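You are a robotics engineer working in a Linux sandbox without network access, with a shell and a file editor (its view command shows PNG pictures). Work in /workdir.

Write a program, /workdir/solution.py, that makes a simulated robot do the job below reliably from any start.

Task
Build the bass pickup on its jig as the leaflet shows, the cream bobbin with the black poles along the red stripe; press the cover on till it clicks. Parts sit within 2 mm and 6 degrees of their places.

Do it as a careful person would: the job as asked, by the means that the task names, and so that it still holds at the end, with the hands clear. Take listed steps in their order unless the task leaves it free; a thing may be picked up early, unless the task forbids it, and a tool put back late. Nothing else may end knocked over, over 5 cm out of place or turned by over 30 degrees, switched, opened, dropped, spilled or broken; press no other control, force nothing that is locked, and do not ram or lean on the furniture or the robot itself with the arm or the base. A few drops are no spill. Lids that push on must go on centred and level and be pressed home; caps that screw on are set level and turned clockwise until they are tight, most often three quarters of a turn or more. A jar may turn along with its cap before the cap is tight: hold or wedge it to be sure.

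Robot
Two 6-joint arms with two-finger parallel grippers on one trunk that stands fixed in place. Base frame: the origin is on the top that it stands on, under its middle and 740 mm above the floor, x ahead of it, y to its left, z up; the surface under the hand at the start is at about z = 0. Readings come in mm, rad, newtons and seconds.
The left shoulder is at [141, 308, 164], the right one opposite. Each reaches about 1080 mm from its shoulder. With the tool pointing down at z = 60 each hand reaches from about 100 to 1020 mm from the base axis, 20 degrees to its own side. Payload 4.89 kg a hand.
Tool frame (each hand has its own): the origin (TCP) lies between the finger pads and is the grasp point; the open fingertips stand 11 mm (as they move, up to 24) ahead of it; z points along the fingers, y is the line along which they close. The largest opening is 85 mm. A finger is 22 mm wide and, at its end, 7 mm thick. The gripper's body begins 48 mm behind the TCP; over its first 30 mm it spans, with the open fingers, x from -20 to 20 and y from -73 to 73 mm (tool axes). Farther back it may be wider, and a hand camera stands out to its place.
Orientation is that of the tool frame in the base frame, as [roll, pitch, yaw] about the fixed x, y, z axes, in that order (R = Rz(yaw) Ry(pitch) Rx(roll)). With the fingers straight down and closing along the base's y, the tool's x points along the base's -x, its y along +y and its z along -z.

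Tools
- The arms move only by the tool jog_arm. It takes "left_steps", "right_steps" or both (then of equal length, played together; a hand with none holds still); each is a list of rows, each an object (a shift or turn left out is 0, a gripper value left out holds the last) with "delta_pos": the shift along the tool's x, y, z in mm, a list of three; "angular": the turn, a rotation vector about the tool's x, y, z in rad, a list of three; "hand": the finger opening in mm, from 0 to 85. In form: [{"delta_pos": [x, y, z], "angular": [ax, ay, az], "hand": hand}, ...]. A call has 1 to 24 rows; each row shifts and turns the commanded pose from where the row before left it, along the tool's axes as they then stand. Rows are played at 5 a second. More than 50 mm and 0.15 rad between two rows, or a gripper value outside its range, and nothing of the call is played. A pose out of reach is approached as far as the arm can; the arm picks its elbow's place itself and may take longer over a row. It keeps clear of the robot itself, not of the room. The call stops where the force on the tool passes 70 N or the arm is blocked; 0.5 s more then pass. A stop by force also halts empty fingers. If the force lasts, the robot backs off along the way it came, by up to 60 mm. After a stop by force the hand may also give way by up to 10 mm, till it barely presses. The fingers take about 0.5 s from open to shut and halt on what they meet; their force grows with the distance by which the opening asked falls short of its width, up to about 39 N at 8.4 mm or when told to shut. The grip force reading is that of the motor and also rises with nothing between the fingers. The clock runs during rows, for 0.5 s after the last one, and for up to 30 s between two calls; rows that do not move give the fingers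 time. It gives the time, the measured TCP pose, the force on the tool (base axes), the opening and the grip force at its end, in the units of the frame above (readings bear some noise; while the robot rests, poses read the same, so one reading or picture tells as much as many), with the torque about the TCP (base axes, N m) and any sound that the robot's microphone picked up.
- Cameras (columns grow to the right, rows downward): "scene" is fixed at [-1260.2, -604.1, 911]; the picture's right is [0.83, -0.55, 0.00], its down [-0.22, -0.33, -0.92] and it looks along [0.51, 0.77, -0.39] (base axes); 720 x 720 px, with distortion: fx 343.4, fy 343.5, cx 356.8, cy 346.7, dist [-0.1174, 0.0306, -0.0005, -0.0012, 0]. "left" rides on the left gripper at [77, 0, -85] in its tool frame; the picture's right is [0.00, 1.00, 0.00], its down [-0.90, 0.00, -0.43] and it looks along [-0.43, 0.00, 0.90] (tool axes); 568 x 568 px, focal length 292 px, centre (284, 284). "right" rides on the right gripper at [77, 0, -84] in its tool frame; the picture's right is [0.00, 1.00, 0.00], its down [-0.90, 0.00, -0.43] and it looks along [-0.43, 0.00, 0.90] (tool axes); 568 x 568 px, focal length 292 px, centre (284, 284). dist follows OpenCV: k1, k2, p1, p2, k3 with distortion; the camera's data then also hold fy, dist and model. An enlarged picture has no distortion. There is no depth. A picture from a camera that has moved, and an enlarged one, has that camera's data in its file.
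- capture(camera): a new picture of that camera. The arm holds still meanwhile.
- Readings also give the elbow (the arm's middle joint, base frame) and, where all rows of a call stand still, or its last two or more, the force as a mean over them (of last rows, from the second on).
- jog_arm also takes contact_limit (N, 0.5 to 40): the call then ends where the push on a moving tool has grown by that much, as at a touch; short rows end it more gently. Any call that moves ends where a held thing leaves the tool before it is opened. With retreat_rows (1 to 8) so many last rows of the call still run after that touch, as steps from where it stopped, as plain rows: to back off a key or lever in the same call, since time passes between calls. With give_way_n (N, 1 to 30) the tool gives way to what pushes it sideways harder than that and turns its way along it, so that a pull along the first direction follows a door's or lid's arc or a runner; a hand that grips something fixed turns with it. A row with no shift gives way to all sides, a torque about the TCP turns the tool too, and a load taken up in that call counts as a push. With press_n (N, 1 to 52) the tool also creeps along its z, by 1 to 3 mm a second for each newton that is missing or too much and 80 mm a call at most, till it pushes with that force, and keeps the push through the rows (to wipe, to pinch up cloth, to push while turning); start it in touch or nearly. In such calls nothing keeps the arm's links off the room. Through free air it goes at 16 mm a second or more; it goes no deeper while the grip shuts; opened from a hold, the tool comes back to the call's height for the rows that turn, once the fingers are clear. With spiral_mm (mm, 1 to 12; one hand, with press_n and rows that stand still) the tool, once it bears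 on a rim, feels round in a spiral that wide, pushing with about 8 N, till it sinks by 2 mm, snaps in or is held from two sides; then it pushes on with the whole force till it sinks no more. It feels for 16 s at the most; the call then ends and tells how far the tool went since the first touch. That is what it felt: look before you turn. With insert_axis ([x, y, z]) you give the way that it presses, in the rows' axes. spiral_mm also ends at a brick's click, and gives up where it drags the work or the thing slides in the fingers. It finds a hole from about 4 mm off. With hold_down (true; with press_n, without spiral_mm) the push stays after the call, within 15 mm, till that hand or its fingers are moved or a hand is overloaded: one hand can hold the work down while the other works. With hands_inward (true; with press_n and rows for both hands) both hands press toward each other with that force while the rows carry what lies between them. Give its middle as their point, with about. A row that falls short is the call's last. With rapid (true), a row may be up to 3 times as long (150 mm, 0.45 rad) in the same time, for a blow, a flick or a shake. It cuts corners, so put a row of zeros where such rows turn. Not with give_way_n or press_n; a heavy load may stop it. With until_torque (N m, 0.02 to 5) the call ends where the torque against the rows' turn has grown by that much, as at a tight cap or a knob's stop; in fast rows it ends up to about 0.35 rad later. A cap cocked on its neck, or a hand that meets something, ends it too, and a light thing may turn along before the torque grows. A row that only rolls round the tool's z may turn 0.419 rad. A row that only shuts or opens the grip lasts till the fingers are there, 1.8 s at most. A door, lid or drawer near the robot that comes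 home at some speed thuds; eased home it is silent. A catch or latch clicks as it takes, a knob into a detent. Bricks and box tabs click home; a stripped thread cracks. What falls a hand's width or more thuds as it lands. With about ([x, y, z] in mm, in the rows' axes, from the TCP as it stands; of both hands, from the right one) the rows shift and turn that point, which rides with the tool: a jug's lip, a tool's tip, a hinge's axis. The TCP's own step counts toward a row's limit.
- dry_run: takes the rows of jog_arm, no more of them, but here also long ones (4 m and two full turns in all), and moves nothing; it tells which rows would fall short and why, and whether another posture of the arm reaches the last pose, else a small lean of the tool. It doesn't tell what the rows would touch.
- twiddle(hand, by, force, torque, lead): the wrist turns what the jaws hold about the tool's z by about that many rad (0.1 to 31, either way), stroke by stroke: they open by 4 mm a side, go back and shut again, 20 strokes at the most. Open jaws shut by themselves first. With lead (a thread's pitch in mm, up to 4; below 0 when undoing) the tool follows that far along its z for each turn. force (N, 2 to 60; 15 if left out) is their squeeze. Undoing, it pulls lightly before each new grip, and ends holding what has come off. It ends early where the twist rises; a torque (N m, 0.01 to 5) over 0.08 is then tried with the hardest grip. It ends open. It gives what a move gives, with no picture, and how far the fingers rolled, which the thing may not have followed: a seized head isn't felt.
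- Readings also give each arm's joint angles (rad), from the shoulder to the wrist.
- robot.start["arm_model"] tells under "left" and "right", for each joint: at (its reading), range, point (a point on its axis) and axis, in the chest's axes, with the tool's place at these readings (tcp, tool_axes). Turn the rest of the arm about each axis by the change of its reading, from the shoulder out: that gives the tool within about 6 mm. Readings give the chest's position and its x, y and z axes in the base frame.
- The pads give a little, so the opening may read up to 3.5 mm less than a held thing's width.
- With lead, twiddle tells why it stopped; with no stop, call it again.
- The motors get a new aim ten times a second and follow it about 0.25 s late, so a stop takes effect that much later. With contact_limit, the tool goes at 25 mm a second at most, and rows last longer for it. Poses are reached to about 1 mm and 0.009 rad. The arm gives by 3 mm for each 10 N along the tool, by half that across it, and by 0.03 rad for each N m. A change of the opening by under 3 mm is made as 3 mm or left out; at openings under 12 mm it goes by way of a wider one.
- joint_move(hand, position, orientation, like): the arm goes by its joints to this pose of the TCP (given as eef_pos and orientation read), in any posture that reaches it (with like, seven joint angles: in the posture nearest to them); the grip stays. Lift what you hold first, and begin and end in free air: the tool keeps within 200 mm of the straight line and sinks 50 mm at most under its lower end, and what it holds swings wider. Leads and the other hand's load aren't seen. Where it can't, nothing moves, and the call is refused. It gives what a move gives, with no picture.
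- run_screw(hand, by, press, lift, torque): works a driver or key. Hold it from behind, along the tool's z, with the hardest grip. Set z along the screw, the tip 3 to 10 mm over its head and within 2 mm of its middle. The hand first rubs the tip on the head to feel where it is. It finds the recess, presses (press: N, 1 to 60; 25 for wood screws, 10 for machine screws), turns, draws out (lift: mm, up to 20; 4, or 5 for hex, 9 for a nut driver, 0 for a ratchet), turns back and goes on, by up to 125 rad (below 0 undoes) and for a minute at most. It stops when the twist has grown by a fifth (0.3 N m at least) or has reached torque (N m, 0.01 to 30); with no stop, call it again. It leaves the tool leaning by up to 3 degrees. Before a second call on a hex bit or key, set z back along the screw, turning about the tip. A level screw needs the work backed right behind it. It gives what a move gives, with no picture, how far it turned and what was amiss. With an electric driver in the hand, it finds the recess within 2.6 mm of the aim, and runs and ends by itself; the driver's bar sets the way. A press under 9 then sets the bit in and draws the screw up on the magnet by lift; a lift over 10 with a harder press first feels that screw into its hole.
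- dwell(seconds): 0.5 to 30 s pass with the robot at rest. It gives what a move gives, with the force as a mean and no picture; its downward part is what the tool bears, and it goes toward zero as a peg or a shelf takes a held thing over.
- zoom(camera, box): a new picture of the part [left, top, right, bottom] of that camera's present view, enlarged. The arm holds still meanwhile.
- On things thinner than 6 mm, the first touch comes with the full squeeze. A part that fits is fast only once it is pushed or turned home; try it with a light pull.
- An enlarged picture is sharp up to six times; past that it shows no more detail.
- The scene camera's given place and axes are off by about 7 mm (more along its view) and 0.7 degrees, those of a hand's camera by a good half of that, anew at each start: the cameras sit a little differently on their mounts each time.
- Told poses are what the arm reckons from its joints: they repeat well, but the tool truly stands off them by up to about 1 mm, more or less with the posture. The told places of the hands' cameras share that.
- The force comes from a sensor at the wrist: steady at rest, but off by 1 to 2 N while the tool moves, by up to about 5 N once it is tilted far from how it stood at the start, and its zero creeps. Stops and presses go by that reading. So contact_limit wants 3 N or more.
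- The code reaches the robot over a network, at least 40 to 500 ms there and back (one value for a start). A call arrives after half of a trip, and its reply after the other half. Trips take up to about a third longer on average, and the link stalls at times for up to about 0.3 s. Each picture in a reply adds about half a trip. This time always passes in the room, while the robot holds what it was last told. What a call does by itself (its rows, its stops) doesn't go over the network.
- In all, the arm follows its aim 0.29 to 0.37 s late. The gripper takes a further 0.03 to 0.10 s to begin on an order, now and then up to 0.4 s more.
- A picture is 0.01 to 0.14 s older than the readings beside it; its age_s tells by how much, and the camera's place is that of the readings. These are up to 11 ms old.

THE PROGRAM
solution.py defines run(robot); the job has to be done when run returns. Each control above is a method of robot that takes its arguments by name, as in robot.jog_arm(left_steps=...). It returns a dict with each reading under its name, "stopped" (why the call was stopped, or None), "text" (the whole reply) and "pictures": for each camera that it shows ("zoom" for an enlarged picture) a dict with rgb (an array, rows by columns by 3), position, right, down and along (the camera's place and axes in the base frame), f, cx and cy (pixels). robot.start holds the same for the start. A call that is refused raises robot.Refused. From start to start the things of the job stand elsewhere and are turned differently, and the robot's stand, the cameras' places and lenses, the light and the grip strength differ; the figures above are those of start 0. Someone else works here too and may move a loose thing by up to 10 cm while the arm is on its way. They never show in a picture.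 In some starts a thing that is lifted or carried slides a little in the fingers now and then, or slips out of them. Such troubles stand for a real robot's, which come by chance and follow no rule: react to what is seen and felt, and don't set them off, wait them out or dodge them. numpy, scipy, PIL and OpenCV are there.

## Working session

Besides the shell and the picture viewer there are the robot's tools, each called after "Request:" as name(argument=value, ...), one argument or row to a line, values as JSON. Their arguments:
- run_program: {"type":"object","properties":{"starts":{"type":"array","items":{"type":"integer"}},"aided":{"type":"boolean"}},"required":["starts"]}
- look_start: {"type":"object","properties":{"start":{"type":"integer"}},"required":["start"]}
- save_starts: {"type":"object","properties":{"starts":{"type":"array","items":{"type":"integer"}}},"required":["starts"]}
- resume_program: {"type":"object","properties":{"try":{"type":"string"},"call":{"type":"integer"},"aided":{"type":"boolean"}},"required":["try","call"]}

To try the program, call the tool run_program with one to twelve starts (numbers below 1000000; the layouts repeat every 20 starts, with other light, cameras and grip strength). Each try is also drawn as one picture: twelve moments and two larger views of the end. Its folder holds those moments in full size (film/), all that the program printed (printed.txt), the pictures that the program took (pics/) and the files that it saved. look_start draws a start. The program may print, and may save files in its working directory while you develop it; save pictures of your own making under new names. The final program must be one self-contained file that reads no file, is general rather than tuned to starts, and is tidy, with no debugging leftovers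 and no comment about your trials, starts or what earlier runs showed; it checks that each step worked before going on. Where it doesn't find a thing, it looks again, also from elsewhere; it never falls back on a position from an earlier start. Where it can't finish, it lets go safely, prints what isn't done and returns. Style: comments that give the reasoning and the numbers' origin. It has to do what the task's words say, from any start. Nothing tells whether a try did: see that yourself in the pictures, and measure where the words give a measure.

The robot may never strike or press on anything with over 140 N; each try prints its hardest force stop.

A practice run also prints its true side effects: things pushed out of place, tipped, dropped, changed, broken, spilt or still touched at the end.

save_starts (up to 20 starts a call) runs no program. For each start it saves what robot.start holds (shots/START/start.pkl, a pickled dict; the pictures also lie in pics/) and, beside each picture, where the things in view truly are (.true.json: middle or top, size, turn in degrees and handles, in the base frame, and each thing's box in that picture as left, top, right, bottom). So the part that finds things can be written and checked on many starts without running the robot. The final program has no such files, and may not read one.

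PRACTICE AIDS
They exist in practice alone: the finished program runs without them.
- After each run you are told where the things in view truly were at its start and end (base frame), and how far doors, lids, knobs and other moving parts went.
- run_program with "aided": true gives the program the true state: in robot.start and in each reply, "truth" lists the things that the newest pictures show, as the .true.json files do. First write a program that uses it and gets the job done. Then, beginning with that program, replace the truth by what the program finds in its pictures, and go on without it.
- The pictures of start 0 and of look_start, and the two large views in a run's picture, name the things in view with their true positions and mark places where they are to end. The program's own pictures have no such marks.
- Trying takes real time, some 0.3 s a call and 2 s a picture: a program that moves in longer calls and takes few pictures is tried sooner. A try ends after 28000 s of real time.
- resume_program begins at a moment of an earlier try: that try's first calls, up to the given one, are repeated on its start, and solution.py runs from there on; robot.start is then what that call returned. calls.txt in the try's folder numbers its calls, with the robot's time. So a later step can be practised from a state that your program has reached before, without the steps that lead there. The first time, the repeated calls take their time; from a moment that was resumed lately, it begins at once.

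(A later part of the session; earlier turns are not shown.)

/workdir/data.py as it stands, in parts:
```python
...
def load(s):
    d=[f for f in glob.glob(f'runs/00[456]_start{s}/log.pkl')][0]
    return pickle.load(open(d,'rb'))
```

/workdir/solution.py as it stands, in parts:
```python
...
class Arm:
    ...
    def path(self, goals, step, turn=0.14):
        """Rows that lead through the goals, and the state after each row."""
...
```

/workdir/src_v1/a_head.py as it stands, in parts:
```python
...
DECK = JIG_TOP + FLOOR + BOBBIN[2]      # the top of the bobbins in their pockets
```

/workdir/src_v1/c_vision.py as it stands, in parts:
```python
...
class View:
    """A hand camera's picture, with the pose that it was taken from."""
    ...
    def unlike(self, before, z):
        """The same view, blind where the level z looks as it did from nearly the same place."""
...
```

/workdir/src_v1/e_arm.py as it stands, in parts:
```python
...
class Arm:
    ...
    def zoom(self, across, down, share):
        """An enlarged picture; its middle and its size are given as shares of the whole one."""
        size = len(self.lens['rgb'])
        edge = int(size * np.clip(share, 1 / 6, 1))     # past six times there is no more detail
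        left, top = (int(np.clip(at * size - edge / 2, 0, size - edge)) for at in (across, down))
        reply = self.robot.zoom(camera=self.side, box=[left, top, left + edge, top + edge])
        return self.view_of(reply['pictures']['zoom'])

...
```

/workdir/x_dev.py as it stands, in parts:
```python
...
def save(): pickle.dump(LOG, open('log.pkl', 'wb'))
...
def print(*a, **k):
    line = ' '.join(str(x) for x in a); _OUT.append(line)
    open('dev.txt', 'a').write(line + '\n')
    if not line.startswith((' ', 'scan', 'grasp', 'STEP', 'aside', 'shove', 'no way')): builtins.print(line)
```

Request:
run_program(
  starts=[300,301,302,303,304,305,306,307,308,309,310,311],
)

```text
start 300: the program ran to its end; ended at 638 s after 478 calls; force stops 0; side effects: none; picture: runs/038_start300/film.png
truly, at the start (base frame, mm): brass baseplate middle [310.0, 225.0, 22.0], turned -90.0 degrees; cream wound bobbin middle [290.0, 70.0, 16.0], turned -93.0 degrees; black pole piece middle [246.0, 329.0, 9.0], turned -68.0 degrees; black pole piece middle [290.0, 317.0, 9.0], turned 93.0 degrees; black wound bobbin middle [340.0, 70.0, 16.0], turned -87.0 degrees; silver pole piece middle [286.0, -227.0, 9.0], turned -149.0 degrees; silver pole piece middle [326.0, -207.0, 9.0], turned -51.0 degrees; pickup cover middle [317.0, -132.0, 14.0], turned -21.0 degrees; leaflet middle [493.0, 66.0, 133.0], turned -90.0 degrees; drum key middle [729.0, 399.0, 66.0], turned -70.0 degrees; board wiper middle [750.0, 0.0, 75.0], turned -10.0 degrees; blue parts board middle [235.0, 70.0, 9.0], turned -90.0 degrees; pickup jig middle [205.0, 70.0, 23.0], turned -90.0 degrees; drum tension gauge middle [760.0, 260.0, 112.0], turned -90.0 degrees
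truly, at the end (base frame, mm): brass baseplate middle [206.0, 69.0, 34.0], turned -90.0 degrees; cream wound bobbin middle [194.0, 69.0, 39.0], turned -90.0 degrees; black pole piece middle [194.0, 79.0, 41.0], turned -25.0 degrees; black pole piece middle [194.0, 60.0, 41.0], turned -135.0 degrees; black pole piece middle [194.0, 97.0, 41.0], turned -12.0 degrees; black pole piece middle [194.0, 40.0, 41.0], turned 5.0 degrees; black wound bobbin middle [217.0, 69.0, 39.0], turned -90.0 degrees; silver pole piece middle [217.0, 79.0, 41.0], turned -157.0 degrees; silver pole piece middle [217.0, 41.0, 41.0], turned -79.0 degrees; silver pole piece middle [217.0, 98.0, 41.0], turned 55.0 degrees; silver pole piece middle [217.0, 60.0, 41.0], turned 13.0 degrees; pickup cover middle [206.0, 69.0, 43.0], turned -90.0 degrees; drum key middle [729.0, 399.0, 66.0], turned -70.0 degrees
The pickup is built.

start 301: the program ran to its end; ended at 692 s after 464 calls; force stops 0; side effects: none; picture: runs/038_start301/film.png
truly, at the start (base frame, mm): brass baseplate middle [360.0, 175.0, 22.0], turned -90.0 degrees; cream wound bobbin middle [340.0, 20.0, 16.0], turned -93.0 degrees; black pole piece middle [289.0, 222.0, 18.0], turned 175.0 degrees; black wound bobbin middle [417.0, -18.0, 16.0], turned 69.0 degrees; silver pole piece middle [301.0, 127.0, 18.0], turned 28.0 degrees; pickup cover middle [344.0, -125.0, 14.0], turned -74.0 degrees; leaflet middle [563.0, 9.0, 133.0], turned -91.0 degrees; blue parts board middle [285.0, 20.0, 9.0], turned -90.0 degrees; pickup jig middle [255.0, 20.0, 23.0], turned -90.0 degrees; glockenspiel middle [840.0, 650.0, 80.0], turned -90.0 degrees; drum tension gauge middle [810.0, 210.0, 112.0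], turned -90.0 degrees; drum key middle [779.0, 349.0, 66.0], turned -70.0 degrees
truly, at the end (base frame, mm): brass baseplate middle [256.0, 20.0, 34.0], turned -90.0 degrees; cream wound bobbin middle [244.0, 21.0, 39.0], turned -90.0 degrees; black pole piece middle [244.0, 49.0, 41.0], turned 36.0 degrees; black pole piece middle [244.0, -8.0, 41.0], turned -57.0 degrees; black pole piece middle [244.0, 11.0, 41.0], turned -88.0 degrees; black pole piece middle [244.0, 30.0, 41.0], turned 105.0 degrees; black wound bobbin middle [268.0, 21.0, 39.0], turned -90.0 degrees; silver pole piece middle [268.0, 11.0, 41.0], turned -11.0 degrees; silver pole piece middle [268.0, 49.0, 41.0], turned 77.0 degrees; silver pole piece middle [268.0, 30.0, 41.0], turned -115.0 degrees; silver pole piece middle [268.0, -8.0, 41.0], turned 20.0 degrees; pickup cover middle [256.0, 20.0, 43.0], turned -90.0 degrees
The pickup is built.

start 302: the program ran to its end; ended at 741 s after 513 calls; force stops 0; side effects: none; picture: runs/038_start302/film.png
truly, at the start (base frame, mm): brass baseplate middle [360.0, 175.0, 22.0], turned -90.0 degrees; cream wound bobbin middle [340.0, 20.0, 16.0], turned -93.0 degrees; black wound bobbin middle [390.0, 20.0, 16.0], turned -87.0 degrees; pickup cover middle [347.0, -174.0, 14.0], turned -18.0 degrees; leaflet middle [550.0, 24.0, 133.0], turned -90.0 degrees; drum key middle [779.0, 349.0, 66.0], turned -70.0 degrees; drum tension gauge middle [810.0, 210.0, 112.0], turned -90.0 degrees; board wiper middle [800.0, -50.0, 75.0], turned -10.0 degrees; glockenspiel middle [840.0, 650.0, 80.0], turned -90.0 degrees; blue parts board middle [285.0, 20.0, 9.0], turned -90.0 degrees
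truly, at the end (base frame, mm): brass baseplate middle [255.0, 20.0, 34.0], turned -90.0 degrees; cream wound bobbin middle [243.0, 20.0, 39.0], turned -90.0 degrees; black pole piece middle [243.0, 30.0, 41.0], turned -81.0 degrees; black pole piece middle [243.0, 11.0, 41.0], turned 115.0 degrees; black pole piece middle [243.0, -8.0, 41.0], turned -42.0 degrees; black pole piece middle [243.0, 49.0, 41.0], turned 169.0 degrees; black wound bobbin middle [267.0, 20.0, 39.0], turned -90.0 degrees; silver pole piece middle [267.0, -8.0, 41.0], turned -12.0 degrees; silver pole piece middle [267.0, 49.0, 41.0], turned -98.0 degrees; silver pole piece middle [267.0, 30.0, 41.0], turned 79.0 degrees; silver pole piece middle [267.0, 11.0, 41.0], turned 155.0 degrees; pickup cover middle [255.0, 20.0, 43.0], turned -90.0 degrees
stopped in row 5 (right hand): the held thing left the tool; the commanded pose is now the measured one; trying again
the bobbin is no longer where it was; trying again
The pickup is built.

start 303: the program ran to its end; ended at 779 s after 601 calls; force stops 0; side effects: none; picture: runs/038_start303/film.png
truly, at the start (base frame, mm): brass baseplate middle [310.0, 225.0, 22.0], turned -90.0 degrees; cream wound bobbin middle [346.0, -27.0, 16.0], turned 21.0 degrees; black wound bobbin middle [373.0, 89.0, 16.0], turned -92.0 degrees; pickup cover middle [287.0, -139.0, 14.0], turned 174.0 degrees; leaflet middle [508.0, 79.0, 133.0], turned -89.0 degrees; drum key middle [729.0, 399.0, 66.0], turned -70.0 degrees; blue parts board middle [235.0, 70.0, 9.0], turned -90.0 degrees; pickup jig middle [205.0, 70.0, 23.0], turned -90.0 degrees; drum tension gauge middle [760.0, 260.0, 112.0], turned -90.0 degrees; glockenspiel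 middle [790.0, 700.0, 80.0], turned -90.0 degrees
truly, at the end (base frame, mm): brass baseplate middle [206.0, 70.0, 34.0], turned -90.0 degrees; cream wound bobbin middle [194.0, 70.0, 39.0], turned -90.0 degrees; black pole piece middle [194.0, 42.0, 41.0], turned -124.0 degrees; black pole piece middle [194.0, 99.0, 41.0], turned -10.0 degrees; black pole piece middle [194.0, 80.0, 41.0], turned -35.0 degrees; black pole piece middle [194.0, 61.0, 41.0], turned 101.0 degrees; black wound bobbin middle [217.0, 70.0, 39.0], turned -90.0 degrees; silver pole piece middle [217.0, 61.0, 41.0], turned 102.0 degrees; silver pole piece middle [217.0, 42.0, 41.0], turned -32.0 degrees; silver pole piece middle [217.0, 80.0, 41.0], turned -12.0 degrees; silver pole piece middle [218.0, 99.0, 41.0], turned 145.0 degrees; pickup cover middle [206.0, 70.0, 43.0], turned 90.0 degrees
the bobbin is no longer where it was; trying again
The pickup is built.

start 304: the program ran to its end; ended at 720 s after 538 calls; force stops 0; side effects: none; picture: runs/038_start304/film.png
truly, at the start (base frame, mm): brass baseplate middle [310.0, 125.0, 22.0], turned -90.0 degrees; cream wound bobbin middle [290.0, -30.0, 16.0], turned -93.0 degrees; black wound bobbin middle [328.0, -156.0, 16.0], turned 10.0 degrees; pickup cover middle [341.0, -220.0, 14.0], turned 6.0 degrees; drum key middle [729.0, 299.0, 66.0], turned -70.0 degrees; leaflet middle [510.0, -23.0, 133.0], turned -88.0 degrees; drum tension gauge middle [760.0, 160.0, 112.0], turned -90.0 degrees; board wiper middle [750.0, -100.0, 75.0], turned -10.0 degrees; blue parts board middle [235.0, -30.0, 9.0], turned -90.0 degrees
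truly, at the end (base frame, mm): brass baseplate middle [206.0, -30.0, 34.0], turned -90.0 degrees; cream wound bobbin middle [194.0, -31.0, 39.0], turned -90.0 degrees; black pole piece middle [194.0, -40.0, 41.0], turned 34.0 degrees; black pole piece middle [194.0, -59.0, 41.0], turned 58.0 degrees; black pole piece middle [194.0, -2.0, 41.0], turned 112.0 degrees; black pole piece middle [194.0, -21.0, 41.0], turned -78.0 degrees; black wound bobbin middle [218.0, -31.0, 39.0], turned -90.0 degrees; silver pole piece middle [218.0, -21.0, 41.0], turned -179.0 degrees; silver pole piece middle [218.0, -40.0, 41.0], turned 20.0 degrees; silver pole piece middle [218.0, -59.0, 41.0], turned -102.0 degrees; silver pole piece middle [218.0, -2.0, 41.0], turned 148.0 degrees; pickup cover middle [206.0, -30.0, 43.0], turned 90.0 degrees
the pole is no longer where it was; trying again
The pickup is built.

start 305: the program ran to its end; ended at 628 s after 469 calls; force stops 0; side effects: none; picture: runs/038_start305/film.png
truly, at the start (base frame, mm): brass baseplate middle [410.0, 225.0, 22.0], turned -90.0 degrees; cream wound bobbin middle [398.0, 85.0, 16.0], turned 92.0 degrees; black wound bobbin middle [460.0, 31.0, 16.0], turned 112.0 degrees; pickup cover middle [444.0, -90.0, 14.0], turned -176.0 degrees; leaflet middle [614.0, -28.0, 133.0], turned -91.0 degrees; drum key middle [829.0, 399.0, 66.0], turned -70.0 degrees; board wiper middle [850.0, 0.0, 75.0], turned -10.0 degrees; drum tension gauge middle [860.0, 260.0, 112.0], turned -90.0 degrees; glockenspiel middle [890.0, 700.0, 80.0], turned -90.0 degrees; blue parts board middle [335.0, 70.0, 9.0], turned -90.0 degrees; pickup jig middle [305.0, 70.0, 23.0], turned -90.0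 degrees
truly, at the end (base frame, mm): brass baseplate middle [306.0, 69.0, 34.0], turned -90.0 degrees; cream wound bobbin middle [294.0, 70.0, 39.0], turned -90.0 degrees; black pole piece middle [294.0, 79.0, 41.0], turned -76.0 degrees; black pole piece middle [294.0, 60.0, 41.0], turned 71.0 degrees; black pole piece middle [294.0, 98.0, 41.0], turned 98.0 degrees; black pole piece middle [294.0, 41.0, 41.0], turned 77.0 degrees; black wound bobbin middle [317.0, 70.0, 39.0], turned -90.0 degrees; silver pole piece middle [318.0, 98.0, 41.0], turned 17.0 degrees; silver pole piece middle [318.0, 60.0, 41.0], turned 12.0 degrees; silver pole piece middle [318.0, 79.0, 41.0], turned -166.0 degrees; silver pole piece middle [318.0, 41.0, 41.0], turned -58.0 degrees; pickup cover middle [306.0, 69.0, 43.0], turned 90.0 degrees
stopped in row 5 (left hand): the held thing left the tool; the commanded pose is now the measured one; trying again
The pickup is built.

start 306: the program ran to its end; ended at 723 s after 559 calls; force stops 0; side effects: none; picture: runs/038_start306/film.png
truly, at the start (base frame, mm): brass baseplate middle [410.0, 125.0, 22.0], turned -90.0 degrees; cream wound bobbin middle [390.0, -30.0, 16.0], turned -93.0 degrees; black wound bobbin middle [467.0, -79.0, 16.0], turned 71.0 degrees; silver pole piece middle [443.0, -295.0, 9.0], turned -53.0 degrees; pickup cover middle [441.0, -177.0, 14.0], turned 24.0 degrees; drum key middle [829.0, 299.0, 66.0], turned -70.0 degrees; drum tension gauge middle [860.0, 160.0, 112.0], turned -90.0 degrees; leaflet middle [610.0, -36.0, 133.0], turned -89.0 degrees
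truly, at the end (base frame, mm): brass baseplate middle [306.0, -30.0, 34.0], turned -90.0 degrees; cream wound bobbin middle [294.0, -30.0, 39.0], turned -90.0 degrees; black pole piece middle [294.0, -59.0, 41.0], turned -58.0 degrees; black pole piece middle [294.0, -2.0, 41.0], turned 83.0 degrees; black pole piece middle [294.0, -40.0, 41.0], turned 102.0 degrees; black pole piece middle [294.0, -21.0, 41.0], turned 79.0 degrees; black wound bobbin middle [318.0, -30.0, 39.0], turned -90.0 degrees; silver pole piece middle [318.0, -2.0, 41.0], turned -79.0 degrees; silver pole piece middle [318.0, -58.0, 41.0], turned 34.0 degrees; silver pole piece middle [318.0, -21.0, 41.0], turned 83.0 degrees; silver pole piece middle [318.0, -40.0, 41.0], turned 37.0 degrees; pickup cover middle [306.0, -30.0, 43.0], turned -90.0 degrees
the pole is no longer where it was; trying again
this pole has the other colour; trying again
this pole has the other colour; trying again
this pole has the other colour; trying again
this pole has the other colour; trying again
this pole has the other colour; trying again
this pole has the other colour; trying again
there is no room to take the pole; trying again
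this pole has the other colour; trying again
there is no room to take the pole; trying again
The pickup is built.

start 307: the program ran to its end; ended at 661 s after 554 calls; force stops 0; side effects: none; picture: runs/038_start307/film.png
truly, at the start (base frame, mm): brass baseplate middle [410.0, 175.0, 22.0], turned -90.0 degrees; cream wound bobbin middle [458.0, -10.0, 16.0], turned 58.0 degrees; black pole piece middle [192.0, 289.0, 9.0], turned 49.0 degrees; black pole piece middle [228.0, 155.0, 18.0], turned -80.0 degrees; black wound bobbin middle [440.0, -108.0, 16.0], turned -87.0 degrees; silver pole piece middle [250.0, -278.0, 9.0], turned -126.0 degrees; silver pole piece middle [211.0, -188.0, 18.0], turned -28.0 degrees; pickup cover middle [374.0, -154.0, 14.0], turned -112.0 degrees; drum key middle [829.0, 349.0, 66.0], turned -70.0 degrees; drum tension gauge middle [860.0, 210.0, 112.0], turned -90.0 degrees; leaflet middle [603.0, 48.0, 133.0], turned -90.0 degrees; board wiper middle [850.0, -50.0, 75.0], turned -10.0 degrees
truly, at the end (base frame, mm): brass baseplate middle [306.0, 19.0, 34.0], turned -90.0 degrees; cream wound bobbin middle [294.0, 19.0, 39.0], turned -90.0 degrees; black pole piece middle [294.0, 9.0, 41.0], turned -15.0 degrees; black pole piece middle [294.0, 29.0, 41.0], turned -78.0 degrees; black pole piece middle [294.0, 48.0, 41.0], turned -56.0 degrees; black pole piece middle [294.0, -9.0, 41.0], turned 101.0 degrees; black wound bobbin middle [318.0, 19.0, 39.0], turned -90.0 degrees; silver pole piece middle [318.0, -9.0, 41.0], turned -34.0 degrees; silver pole piece middle [318.0, 48.0, 41.0], turned -9.0 degrees; silver pole piece middle [318.0, 9.0, 41.0], turned 36.0 degrees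; silver pole piece middle [318.0, 29.0, 41.0], turned 106.0 degrees; pickup cover middle [306.0, 19.0, 43.0], turned -90.0 degrees
the bobbin is no longer where it was; trying again
The pickup is built.

start 308: the program ran to its end; ended at 726 s after 514 calls; force stops 0; side effects: none; picture: runs/038_start308/film.png
truly, at the start (base frame, mm): brass baseplate middle [410.0, 225.0, 22.0], turned -90.0 degrees; cream wound bobbin middle [390.0, 70.0, 16.0], turned -93.0 degrees; black pole piece middle [329.0, 256.0, 18.0], turned 176.0 degrees; black pole piece middle [366.0, 141.0, 18.0], turned 117.0 degrees; black wound bobbin middle [440.0, 70.0, 16.0], turned -87.0 degrees; silver pole piece middle [335.0, 214.0, 18.0], turned 75.0 degrees; pickup cover middle [447.0, -102.0, 14.0], turned 78.0 degrees; leaflet middle [601.0, 12.0, 133.0], turned -89.0 degrees; drum key middle [829.0, 399.0, 66.0], turned -70.0 degrees; board wiper middle [850.0, 0.0, 75.0], turned -10.0 degrees; blue parts board middle [335.0, 70.0, 9.0], turned -90.0 degrees; pickup jig middle [305.0, 70.0, 23.0], turned -90.0 degrees; drum tension gauge middle [860.0, 260.0, 112.0], turned -90.0 degrees
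truly, at the end (base frame, mm): brass baseplate middle [305.0, 70.0, 34.0], turned -90.0 degrees; cream wound bobbin middle [294.0, 70.0, 39.0], turned -90.0 degrees; black pole piece middle [294.0, 41.0, 41.0], turned -67.0 degrees; black pole piece middle [294.0, 80.0, 41.0], turned 81.0 degrees; black pole piece middle [294.0, 61.0, 41.0], turned -38.0 degrees; black pole piece middle [293.0, 99.0, 41.0], turned 56.0 degrees; black wound bobbin middle [317.0, 70.0, 39.0], turned -90.0 degrees; silver pole piece middle [317.0, 61.0, 41.0], turned 57.0 degrees; silver pole piece middle [317.0, 99.0, 41.0], turned -168.0 degrees; silver pole piece middle [317.0, 42.0, 41.0], turned -170.0 degrees; silver pole piece middle [317.0, 80.0, 41.0], turned 10.0 degrees; pickup cover middle [305.0, 70.0, 43.0], turned 91.0 degrees
The pickup is built.

start 309: the program ran to its end; ended at 745 s after 407 calls; force stops 0; side effects: none; picture: runs/038_start309/film.png
truly, at the start (base frame, mm): brass baseplate middle [410.0, 225.0, 22.0], turned -90.0 degrees; cream wound bobbin middle [390.0, 70.0, 16.0], turned -93.0 degrees; black pole piece middle [365.0, 197.0, 18.0], turned 160.0 degrees; black pole piece middle [234.0, -4.0, 18.0], turned 80.0 degrees; black pole piece middle [407.0, 326.0, 9.0], turned 19.0 degrees; black wound bobbin middle [446.0, 22.0, 16.0], turned -100.0 degrees; silver pole piece middle [205.0, 90.0, 18.0], turned -113.0 degrees; silver pole piece middle [330.0, 269.0, 18.0], turned 174.0 degrees; silver pole piece middle [210.0, 218.0, 18.0], turned 131.0 degrees; silver pole piece middle [323.0, -24.0, 18.0], turned -177.0 degrees; pickup cover middle [440.0, -138.0, 14.0], turned 8.0 degrees; leaflet middle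 [609.0, 61.0, 133.0], turned -91.0 degrees; pickup jig middle [305.0, 70.0, 23.0], turned -90.0 degrees; blue parts board middle [335.0, 70.0, 9.0], turned -90.0 degrees; drum key middle [829.0, 399.0, 66.0], turned -70.0 degrees
truly, at the end (base frame, mm): brass baseplate middle [306.0, 70.0, 34.0], turned -90.0 degrees; cream wound bobbin middle [294.0, 71.0, 39.0], turned -90.0 degrees; black pole piece middle [294.0, 61.0, 41.0], turned 80.0 degrees; black pole piece middle [294.0, 80.0, 41.0], turned 95.0 degrees; black pole piece middle [294.0, 99.0, 41.0], turned 34.0 degrees; black pole piece middle [294.0, 42.0, 41.0], turned -74.0 degrees; black wound bobbin middle [318.0, 71.0, 39.0], turned -90.0 degrees; silver pole piece middle [318.0, 80.0, 41.0], turned -159.0 degrees; silver pole piece middle [317.0, 42.0, 41.0], turned 81.0 degrees; silver pole piece middle [317.0, 61.0, 41.0], turned 60.0 degrees; silver pole piece middle [317.0, 99.0, 41.0], turned 163.0 degrees; pickup cover middle [306.0, 70.0, 43.0], turned -90.0 degrees
The pickup is built.

start 310: the program ran to its end; ended at 763 s after 520 calls; force stops 0; side effects: none; picture: runs/038_start310/film.png
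truly, at the start (base frame, mm): brass baseplate middle [360.0, 225.0, 22.0], turned -90.0 degrees; cream wound bobbin middle [340.0, 70.0, 16.0], turned -93.0 degrees; black pole piece middle [300.0, 273.0, 18.0], turned 51.0 degrees; black pole piece middle [285.0, -37.0, 18.0], turned -61.0 degrees; black wound bobbin middle [390.0, 70.0, 16.0], turned -87.0 degrees; silver pole piece middle [315.0, -27.0, 18.0], turned -107.0 degrees; pickup cover middle [329.0, -115.0, 14.0], turned -136.0 degrees; leaflet middle [564.0, 97.0, 133.0], turned -88.0 degrees; blue parts board middle [285.0, 70.0, 9.0], turned -90.0 degrees; pickup jig middle [255.0, 70.0, 23.0], turned -90.0 degrees; board wiper middle [800.0, 0.0, 75.0], turned -10.0 degrees; label feeder middle [106.0, 740.0, 38.0], turned -90.0 degrees; address label middle [63.0, 740.0, 75.0], turned -90.0 degrees; drum tension gauge middle [810.0, 260.0, 112.0], turned -90.0 degrees
truly, at the end (base frame, mm): brass baseplate middle [255.0, 69.0, 34.0], turned -90.0 degrees; cream wound bobbin middle [244.0, 69.0, 39.0], turned -90.0 degrees; black pole piece middle [244.0, 79.0, 41.0], turned 146.0 degrees; black pole piece middle [244.0, 60.0, 41.0], turned -36.0 degrees; black pole piece middle [244.0, 41.0, 41.0], turned 11.0 degrees; black pole piece middle [244.0, 98.0, 41.0], turned -11.0 degrees; black wound bobbin middle [267.0, 69.0, 39.0], turned -90.0 degrees; silver pole piece middle [268.0, 41.0, 41.0], turned -96.0 degrees; silver pole piece middle [267.0, 98.0, 41.0], turned -169.0 degrees; silver pole piece middle [267.0, 60.0, 41.0], turned 58.0 degrees; silver pole piece middle [267.0, 79.0, 41.0], turned -107.0 degrees; pickup cover middle [255.0, 69.0, 43.0], turned -90.0 degrees
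the pole is no longer where it was; trying again
The pickup is built.

start 311: the program ran to its end; ended at 682 s after 490 calls; force stops 0; side effects: none; picture: runs/038_start311/film.png
truly, at the start (base frame, mm): brass baseplate middle [310.0, 175.0, 22.0], turned -90.0 degrees; cream wound bobbin middle [371.0, 126.0, 16.0], turned -98.0 degrees; black wound bobbin middle [340.0, 20.0, 16.0], turned -87.0 degrees; silver pole piece middle [323.0, -209.0, 18.0], turned 6.0 degrees; silver pole piece middle [284.0, -231.0, 9.0], turned 60.0 degrees; pickup cover middle [334.0, -114.0, 14.0], turned -170.0 degrees; leaflet middle [505.0, 20.0, 133.0], turned -90.0 degrees; drum key middle [729.0, 349.0, 66.0], turned -70.0 degrees; glockenspiel middle [790.0, 650.0, 80.0], turned -90.0 degrees; blue parts board middle [235.0, 20.0, 9.0], turned -90.0 degrees; pickup jig middle [205.0, 20.0, 23.0], turned -90.0 degrees; drum tension gauge middle [760.0, 210.0, 112.0], turned -90.0 degrees
truly, at the end (base frame, mm): brass baseplate middle [205.0, 20.0, 34.0], turned -90.0 degrees; cream wound bobbin middle [194.0, 20.0, 39.0], turned -90.0 degrees; black pole piece middle [194.0, 10.0, 41.0], turned -11.0 degrees; black pole piece middle [194.0, -8.0, 41.0], turned -143.0 degrees; black pole piece middle [194.0, 49.0, 41.0], turned -112.0 degrees; black pole piece middle [194.0, 30.0, 41.0], turned 106.0 degrees; black wound bobbin middle [217.0, 20.0, 39.0], turned -90.0 degrees; silver pole piece middle [217.0, 48.0, 41.0], turned -24.0 degrees; silver pole piece middle [217.0, 10.0, 41.0], turned 77.0 degrees; silver pole piece middle [217.0, 29.0, 41.0], turned 29.0 degrees; silver pole piece middle [217.0, -9.0, 41.0], turned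 125.0 degrees; pickup cover middle [205.0, 20.0, 43.0], turned 90.0 degrees
stopped in row 11 (right hand): the held thing left the tool; the commanded pose is now the measured one; trying again
stopped in row 5 (right hand): the held thing left the tool; the commanded pose is now the measured one; trying again
The pickup is built.
```

```bash
cd /workdir && cp solution.py final_v2.py && sed -n 1322,1440p solution.py; python3 - <<'E'
from PIL import Image, ImageDraw
import glob,os
fs=sorted(f for f in glob.glob('runs/038_start306/pics/*.png') if 'scene' not in f)
print(len(fs))
W=12;S=160
H=(len(fs)+W-1)//W
m=Image.new('RGB',(W*S,H*S))
for i,f in enumerate(fs):
    im=Image.open(f).convert('RGB').resize((S,S),Image.LANCZOS)
    ImageDraw.Draw(im).text((4,4),os.path.basename(f)[:3],fill=(255,0,255))
    m.paste(im,((i%W)*S,(i//W)*S))
m.save('m306.png')
E
```

```text
    # ---- knowing where things are

    def lacks(self, kind):
        """Whether fewer loose things of a kind are known than are still needed, colour by colour."""
        needed = [step.light for step in STEPS[len(self.built):] if step.kind is kind]
        known = [thing for thing in self.loose if thing.kind is kind]
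        return len(known) < len(needed) or any(
            sum(thing.may_be(light) for thing in known) < needed.count(light) for light in set(needed))

    def doubted(self, place):
        return any(np.linalg.norm((place - old)[:2]) < 12 for old in self.vacant)

    def is_new(self, place):
        return all(box.distance(place) > 3 for box in boxes_of(self.loose + self.built))

    def scan_flat(self, arm, wide, kind):
        # The pickup stays in sight, as the part may have been left or dropped on it.
        known = [thing for thing in self.loose if thing.kind is not POLE]
        known += [part for part in self.built if part.kind is kind]
        for score, pose in flat_candidates(wide.without(boxes_of(known) + [self.bench.leaflet]), kind):
            if score > 0.35 and self.lacks(kind):
                view = arm.look(pose.p, 150)
                share, pose = find_flat(view, self.bench, kind, pose, 8, 0.07)
                if share > kind.sure and self.is_new(pose @ [0, 0, kind.top]):
                    self.loose.append(Thing(kind, pose, view))

    def scan_poles(self, arm):
        hidden = self.bench.clutter + boxes_of(self.loose + self.built + self.arms)
        candidates, tried = [], []
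        for side in (0.29, 0.71):   # the half of the picture that the fingers leave free, in two pieces
            candidates += pole_candidates(arm.zoom(side, 0.29, 0.58).without(hidden, 2.0), self.bench)
        for _, place in sorted(candidates, key=lambda found: -found[0])[:16]:
            if self.lacks(POLE) and all(np.linalg.norm(place - old) > 15 for old in tried):
                tried.append(place)
                view = arm.look(place, 60).without(hidden)
                sure, pose = find_pole(view, self.bench, place, 8)
                # Where a closer look has once found nothing, it takes more to be believed.
                if sure > POLE.sure + 0.15 * self.doubted(pose.p) and self.is_new(pose.p):
                    self.loose.append(Thing(POLE, pose, view))

    def scan_pickup(self):
        """On the pickup, holes and poles would hide a dropped pole; it shows as a change from the last picture."""
        arm, hand, before = self.snapshot
        if self.go(arm, hand, 60):
            view = self.look_at_pickup(arm).unlike(before, DECK)
            sure, pose = find_pole(view, self.bench, np.append(self.jig.p[:2], DECK + 7), 70)
            if sure > 0.3:      # there is nothing left in this view that could be mistaken for it
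                self.loose.append(Thing(POLE, pose, view))

    def survey(self, arm):
        """Places from which an arm sees the whole board, its own side of it, and the ground by the mast."""
        x, y = self.jig.p[:2]
        return [Pose.of(x + 60, y, HIGH), Pose.of(x + 60, y + arm.sign * 150, 260),
                Pose.of(215, arm.sign * 180, 260, pitch=0.44)]

    def stations(self):
        """(arm, place) to look from: around where a thing was last, then closely all over the table."""
        def looking_at(x, y, yaw):
            arm = self.active if self.active.sign * y > -200 else self.arms[int(y < 0)]
            # Near the mast the hand keeps back and leans, so that the camera looks in.
            if x < 200:
                return arm, Pose.of(230, y, 190, yaw / 4, 0.44)
            return arm, Pose.of(x, y, 190, yaw) @ Pose.of(x=30)

        if self.last_seen is not None:
            for yaw in (0, math.pi / 2, -math.pi / 2):
                yield looking_at(*self.last_seen[:2], yaw)
        for arm in sorted(self.arms, key=lambda arm: arm is not self.active):
            for y in (0, 160, 320) if arm is self.active else (160, 320):
                for x in np.arange(self.jig.p[0] + 100, 60, -140):
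                    yield looking_at(x, arm.sign * y, -arm.sign * 0.6)
            for station in self.survey(arm):
                yield arm, station

    def search(self, stations):
        """Look from one place after another, as long as something is lacking."""
        for arm, station in stations:
            kinds = [kind for kind in (LID, BASEPLATE, COIL, POLE) if self.lacks(kind)]
            if not kinds:
                break
            if not self.go(arm, station, 0):
                continue
            wide = arm.look() if kinds != [POLE] else None
            for kind in kinds:
                if kind is not POLE:
                    self.scan_flat(arm, wide, kind)
                elif station.p[2] < HIGH:   # from up there a pole is too small
                    self.scan_poles(arm)

    def forget(self, thing):
        self.last_seen = thing.pose.p
        self.loose.remove(thing)

    def doubt(self, thing, trouble):
        """Give up on a thing that has been moved, or was only a shadow or an edge."""
        self.forget(thing)
        self.vacant.append(thing.pose.p)
        raise Setback(trouble)

    def see_again(self, arm, thing):
        """Renew a loose thing's pose from where the hand is."""
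        if thing.kind is POLE:
            # The bobbins cannot be blotted out under a pole that rests on them, so their holes are kept out of reach.
            on_pickup = thing.pose.p[2] > DECK
            others = [] if on_pickup else [other for other in self.loose + self.built if other is not thing]
            view = arm.look(thing.pose.p, 70).without(boxes_of(others), 0.0)
            score, pose = find_pole(view, self.bench, thing.pose.p, 3 if on_pickup else 15, thing.sight)
        else:
            view = arm.look(thing.pose @ [0, 0, 8], 140)
            score, pose = find_flat(view, self.bench, thing.kind, thing.pose, 12, 0.14)
        if score < thing.kind.sure - 0.07:      # less will do where it is expected, and in the hand's shadow
            self.doubt(thing, 'the %s is no longer where it was' % thing.kind.name)
        if thing.lying and pose.R[:, 2] @ thing.pose.R[:, 2] < 0:
            pose = pose @ Pose.of(roll=math.pi)     # the end by which it is to be taken stays the same
        thing.pose = pose
        thing.note_colour(view)
        return view

134
```

View /workdir/m306.png

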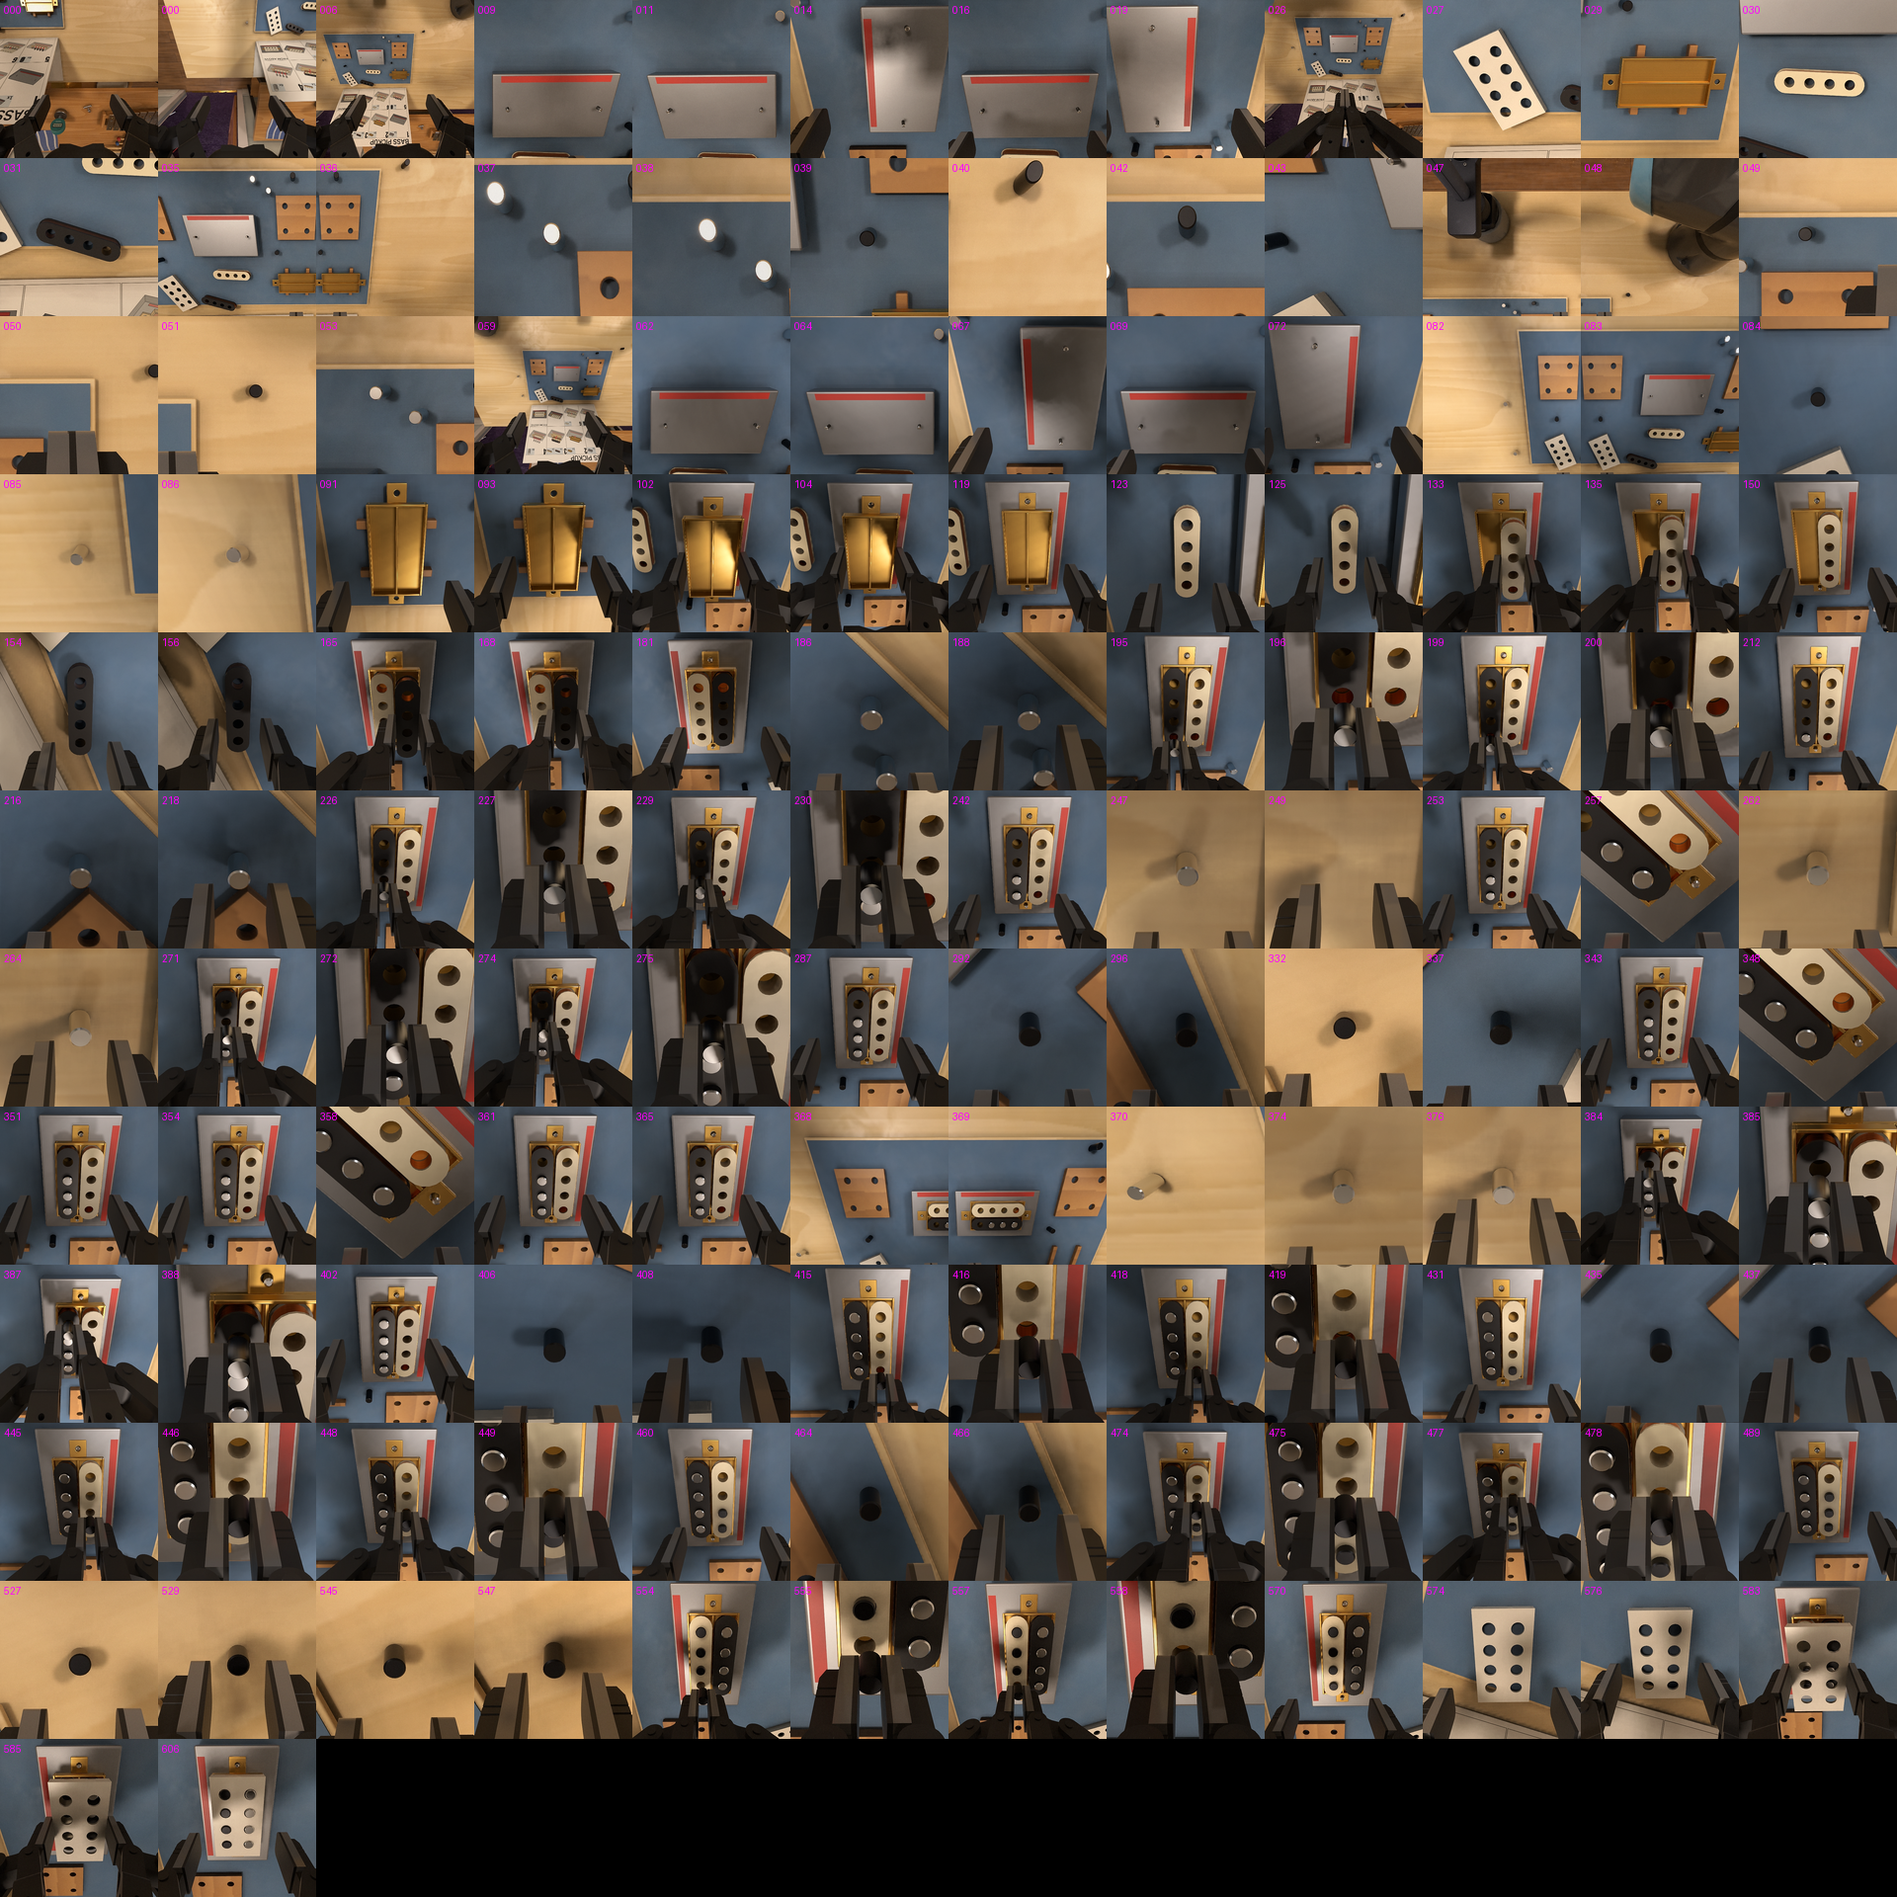

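```bash
cd /workdir && cat > t66.py <<'E'
import pickle,json,numpy as np,cv2,sys
from PIL import Image
from final_v2 import *
np.set_printoptions(precision=2,suppress=True,linewidth=170)
def six(p): return np.r_[p.p, np.degrees(Rotation.from_matrix(p.R).as_euler('ZYX'))]
def view(run,n):
    j=json.load(open('runs/%s/pics/%03d_zoom.json'%(run,n))); j['rgb']=np.array(Image.open('runs/%s/pics/%03d_zoom.png'%(run,n)).convert('RGB'))
    j['position']=np.array(j['position']); return View(j,np.zeros(6))
if __name__=='__main__':
    ims=[]
    for a,b in ((242,253),(287,343),(287,351),(287,365)):
        A,B=view('038_start306',a),view('038_start306',b); U=B.unlike(A,DECK)
        print(a,b,B.camera.p-A.camera.p,U.open.mean())
        im=B.rgb.astype(np.uint8).copy(); im[U.open==0]//=3
        ims.append(np.vstack([A.rgb.astype(np.uint8),im]))
    Image.fromarray(np.hstack(ims)).resize((1800,900)).save('m1.png')
E
python3 t66.py; python3 - <<'E'
from PIL import Image, ImageDraw
import glob,os
fs=[]
for r in ('036_start215','036_start218'):
    f=sorted(f for f in glob.glob('runs/%s/pics/*zoom.png'%r) if int(os.path.basename(f)[:3])>175); fs+=f+[None]*(-len(f)%16)
W=16;S=120
H=(len(fs)+W-1)//W
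m=Image.new('RGB',(W*S,H*S))
for i,f in enumerate(fs):
    if not f: continue
    im=Image.open(f).convert('RGB').resize((S,S),Image.LANCZOS)
    ImageDraw.Draw(im).text((4,4),os.path.basename(f)[:3],fill=(255,0,255))
    m.paste(im,((i%W)*S,(i//W)*S))
m.save('m2.png')
E
grep -h "pole deck" runs/0[1-3]*/dev.txt -H | cut -c1-170
```

```text
242 253 [ 0.7 -0.3 -0.6] 0.05000867883356477
287 343 [-0.6  0.3  0.8] 0.004122445943265225
287 351 [-0.7 -0.1  0.2] 0.012159665740924419
287 365 [0.7 0.3 0.2] 0.0
runs/029_start105/dev.txt:   pole deck 0.77 [ 358.06   50.46   13.75 -177.19   89.99 -179.9 ] 0.01990242511406467
runs/029_start105/dev.txt:   pole deck 0.69 [317.34  86.25  49.75 -20.84  90.   180.  ] 0.03074476790319381
runs/029_start105/dev.txt:   pole deck 0.72 [324.57  39.51  53.5   -0.     0.    -0.  ] 0.0509199563578655
runs/029_start105/dev.txt:   pole deck 0.62 [312.92  34.15  53.5   -0.     0.01  -0.  ] 0.02655103154136084
runs/029_start105/dev.txt:   pole deck 0.55 [281.01 133.53  33.75 -59.12  90.   179.52] 0.044850972029359254
runs/029_start105/dev.txt:   pole deck 0.75 [301.99  31.24  53.49  -0.     0.    -0.01] 0.025847426105931364
runs/029_start105/dev.txt:   pole deck 0.73 [299.79  85.63  49.75 166.32  90.    -0.01] 0.030447207895258878
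runs/029_start105/dev.txt:   pole deck 0.72 [299.78  85.58  49.75 -13.3   90.   179.95] 0.033639778813727435
runs/029_start105/dev.txt:   pole deck 0.74 [ 299.42   85.78   49.75  -13.14   90.   -179.91] 0.025283301924221385
runs/029_start105/dev.txt:   pole deck 0.70 [ 299.11   88.43   49.75 -105.5    90.     87.63] 0.03570410136877604
runs/029_start105/dev.txt:   pole deck 0.71 [294.72 103.23  53.5    0.     0.     0.  ] 0.034808321761555246
runs/029_start105/dev.txt:   pole deck 0.00 [213.07 -46.15  17.5    0.     0.     0.  ] 0.0
runs/029_start105/dev.txt:   pole deck 0.00 [212.87 -45.95  17.5    0.     0.     0.  ] 0.0
runs/029_start107/dev.txt:   pole deck 0.75 [303.03  -4.12  53.5   -0.     0.     0.  ] 0.02320038186867685
runs/029_start107/dev.txt:   pole deck 0.80 [320.69  27.54  49.75 -39.59  90.   170.55] 0.020872594723269192
runs/029_start107/dev.txt:   pole deck 0.29 [304.75 -29.24  37.5   -0.    -0.     0.  ] 0.005114312636381671
runs/029_start107/dev.txt:   pole deck 0.75 [307.7    3.32  49.75 158.81  90.   130.61] 0.031928808768101564
runs/029_start107/dev.txt:   pole deck 0.63 [ 276.14   70.08   33.75 -151.54   89.99 -179.85] 0.02112986014679627
runs/029_start107/dev.txt:   pole deck 0.84 [258.5   35.39  17.5    0.     0.    -0.01] 0.025791633604443562
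runs/029_start109/dev.txt:   pole deck 0.81 [317.6   85.81  53.5    0.    -0.     0.  ] 0.024365825233088674
runs/029_start109/dev.txt:   pole deck 0.77 [318.26  83.16  53.5   -0.    -0.    -0.  ] 0.04622408748264233
runs/029_start109/dev.txt:   pole deck 0.80 [318.19  83.29  53.5   -0.     0.     0.  ] 0.06534231799246182
runs/029_start109/dev.txt:   pole deck 0.74 [318.54  59.29  49.74  90.22  89.98  -0.01] 0.037167104741122794
runs/033_start102/dev.txt:   pole deck 0.77 [242.39  40.95  53.5    0.    -0.     0.  ] 0.03508728426899425
runs/033_start102/dev.txt:   pole deck 0.82 [286.08 123.15  17.5   -0.    -0.     0.01] 0.017614932553064868
runs/033_start105/dev.txt:   pole deck 0.00 [206.44 -56.21  17.5    0.     0.     0.  ] 0.0
runs/033_start105/dev.txt:   pole deck 0.73 [312.97  89.64  49.75 -24.76  90.   -25.11] 0.02923217119619123
runs/033_start105/dev.txt:   pole deck 0.69 [378.22  60.03  17.5   -0.     0.    -0.  ] 0.01847661674270978
runs/033_start105/dev.txt:   pole deck 0.73 [308.37  86.13  53.5   -0.    -0.     0.  ] 0.025621156516564172
runs/033_start109/dev.txt:   pole deck 0.28 [307.74 108.22  49.75  92.7   90.    -0.6 ] 0.012283649077563975
runs/033_start109/dev.txt:   pole deck 0.45 [236.58 138.13  13.75 101.38  90.    -1.6 ] 0.027803263241420354
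runs/033_start109/dev.txt:   pole deck 0.72 [301.68  85.44  53.5    0.     0.01  -0.  ] 0.038031888514183695
runs/033_start109/dev.txt:   pole deck 0.58 [313.92  86.69  53.5    0.     0.    -0.  ] 0.023882290220194405
runs/037_start222/dev.txt:   pole deck 0.80 [180.94  60.59  17.5   -0.     0.     0.  ] 0.04973901507637374
```

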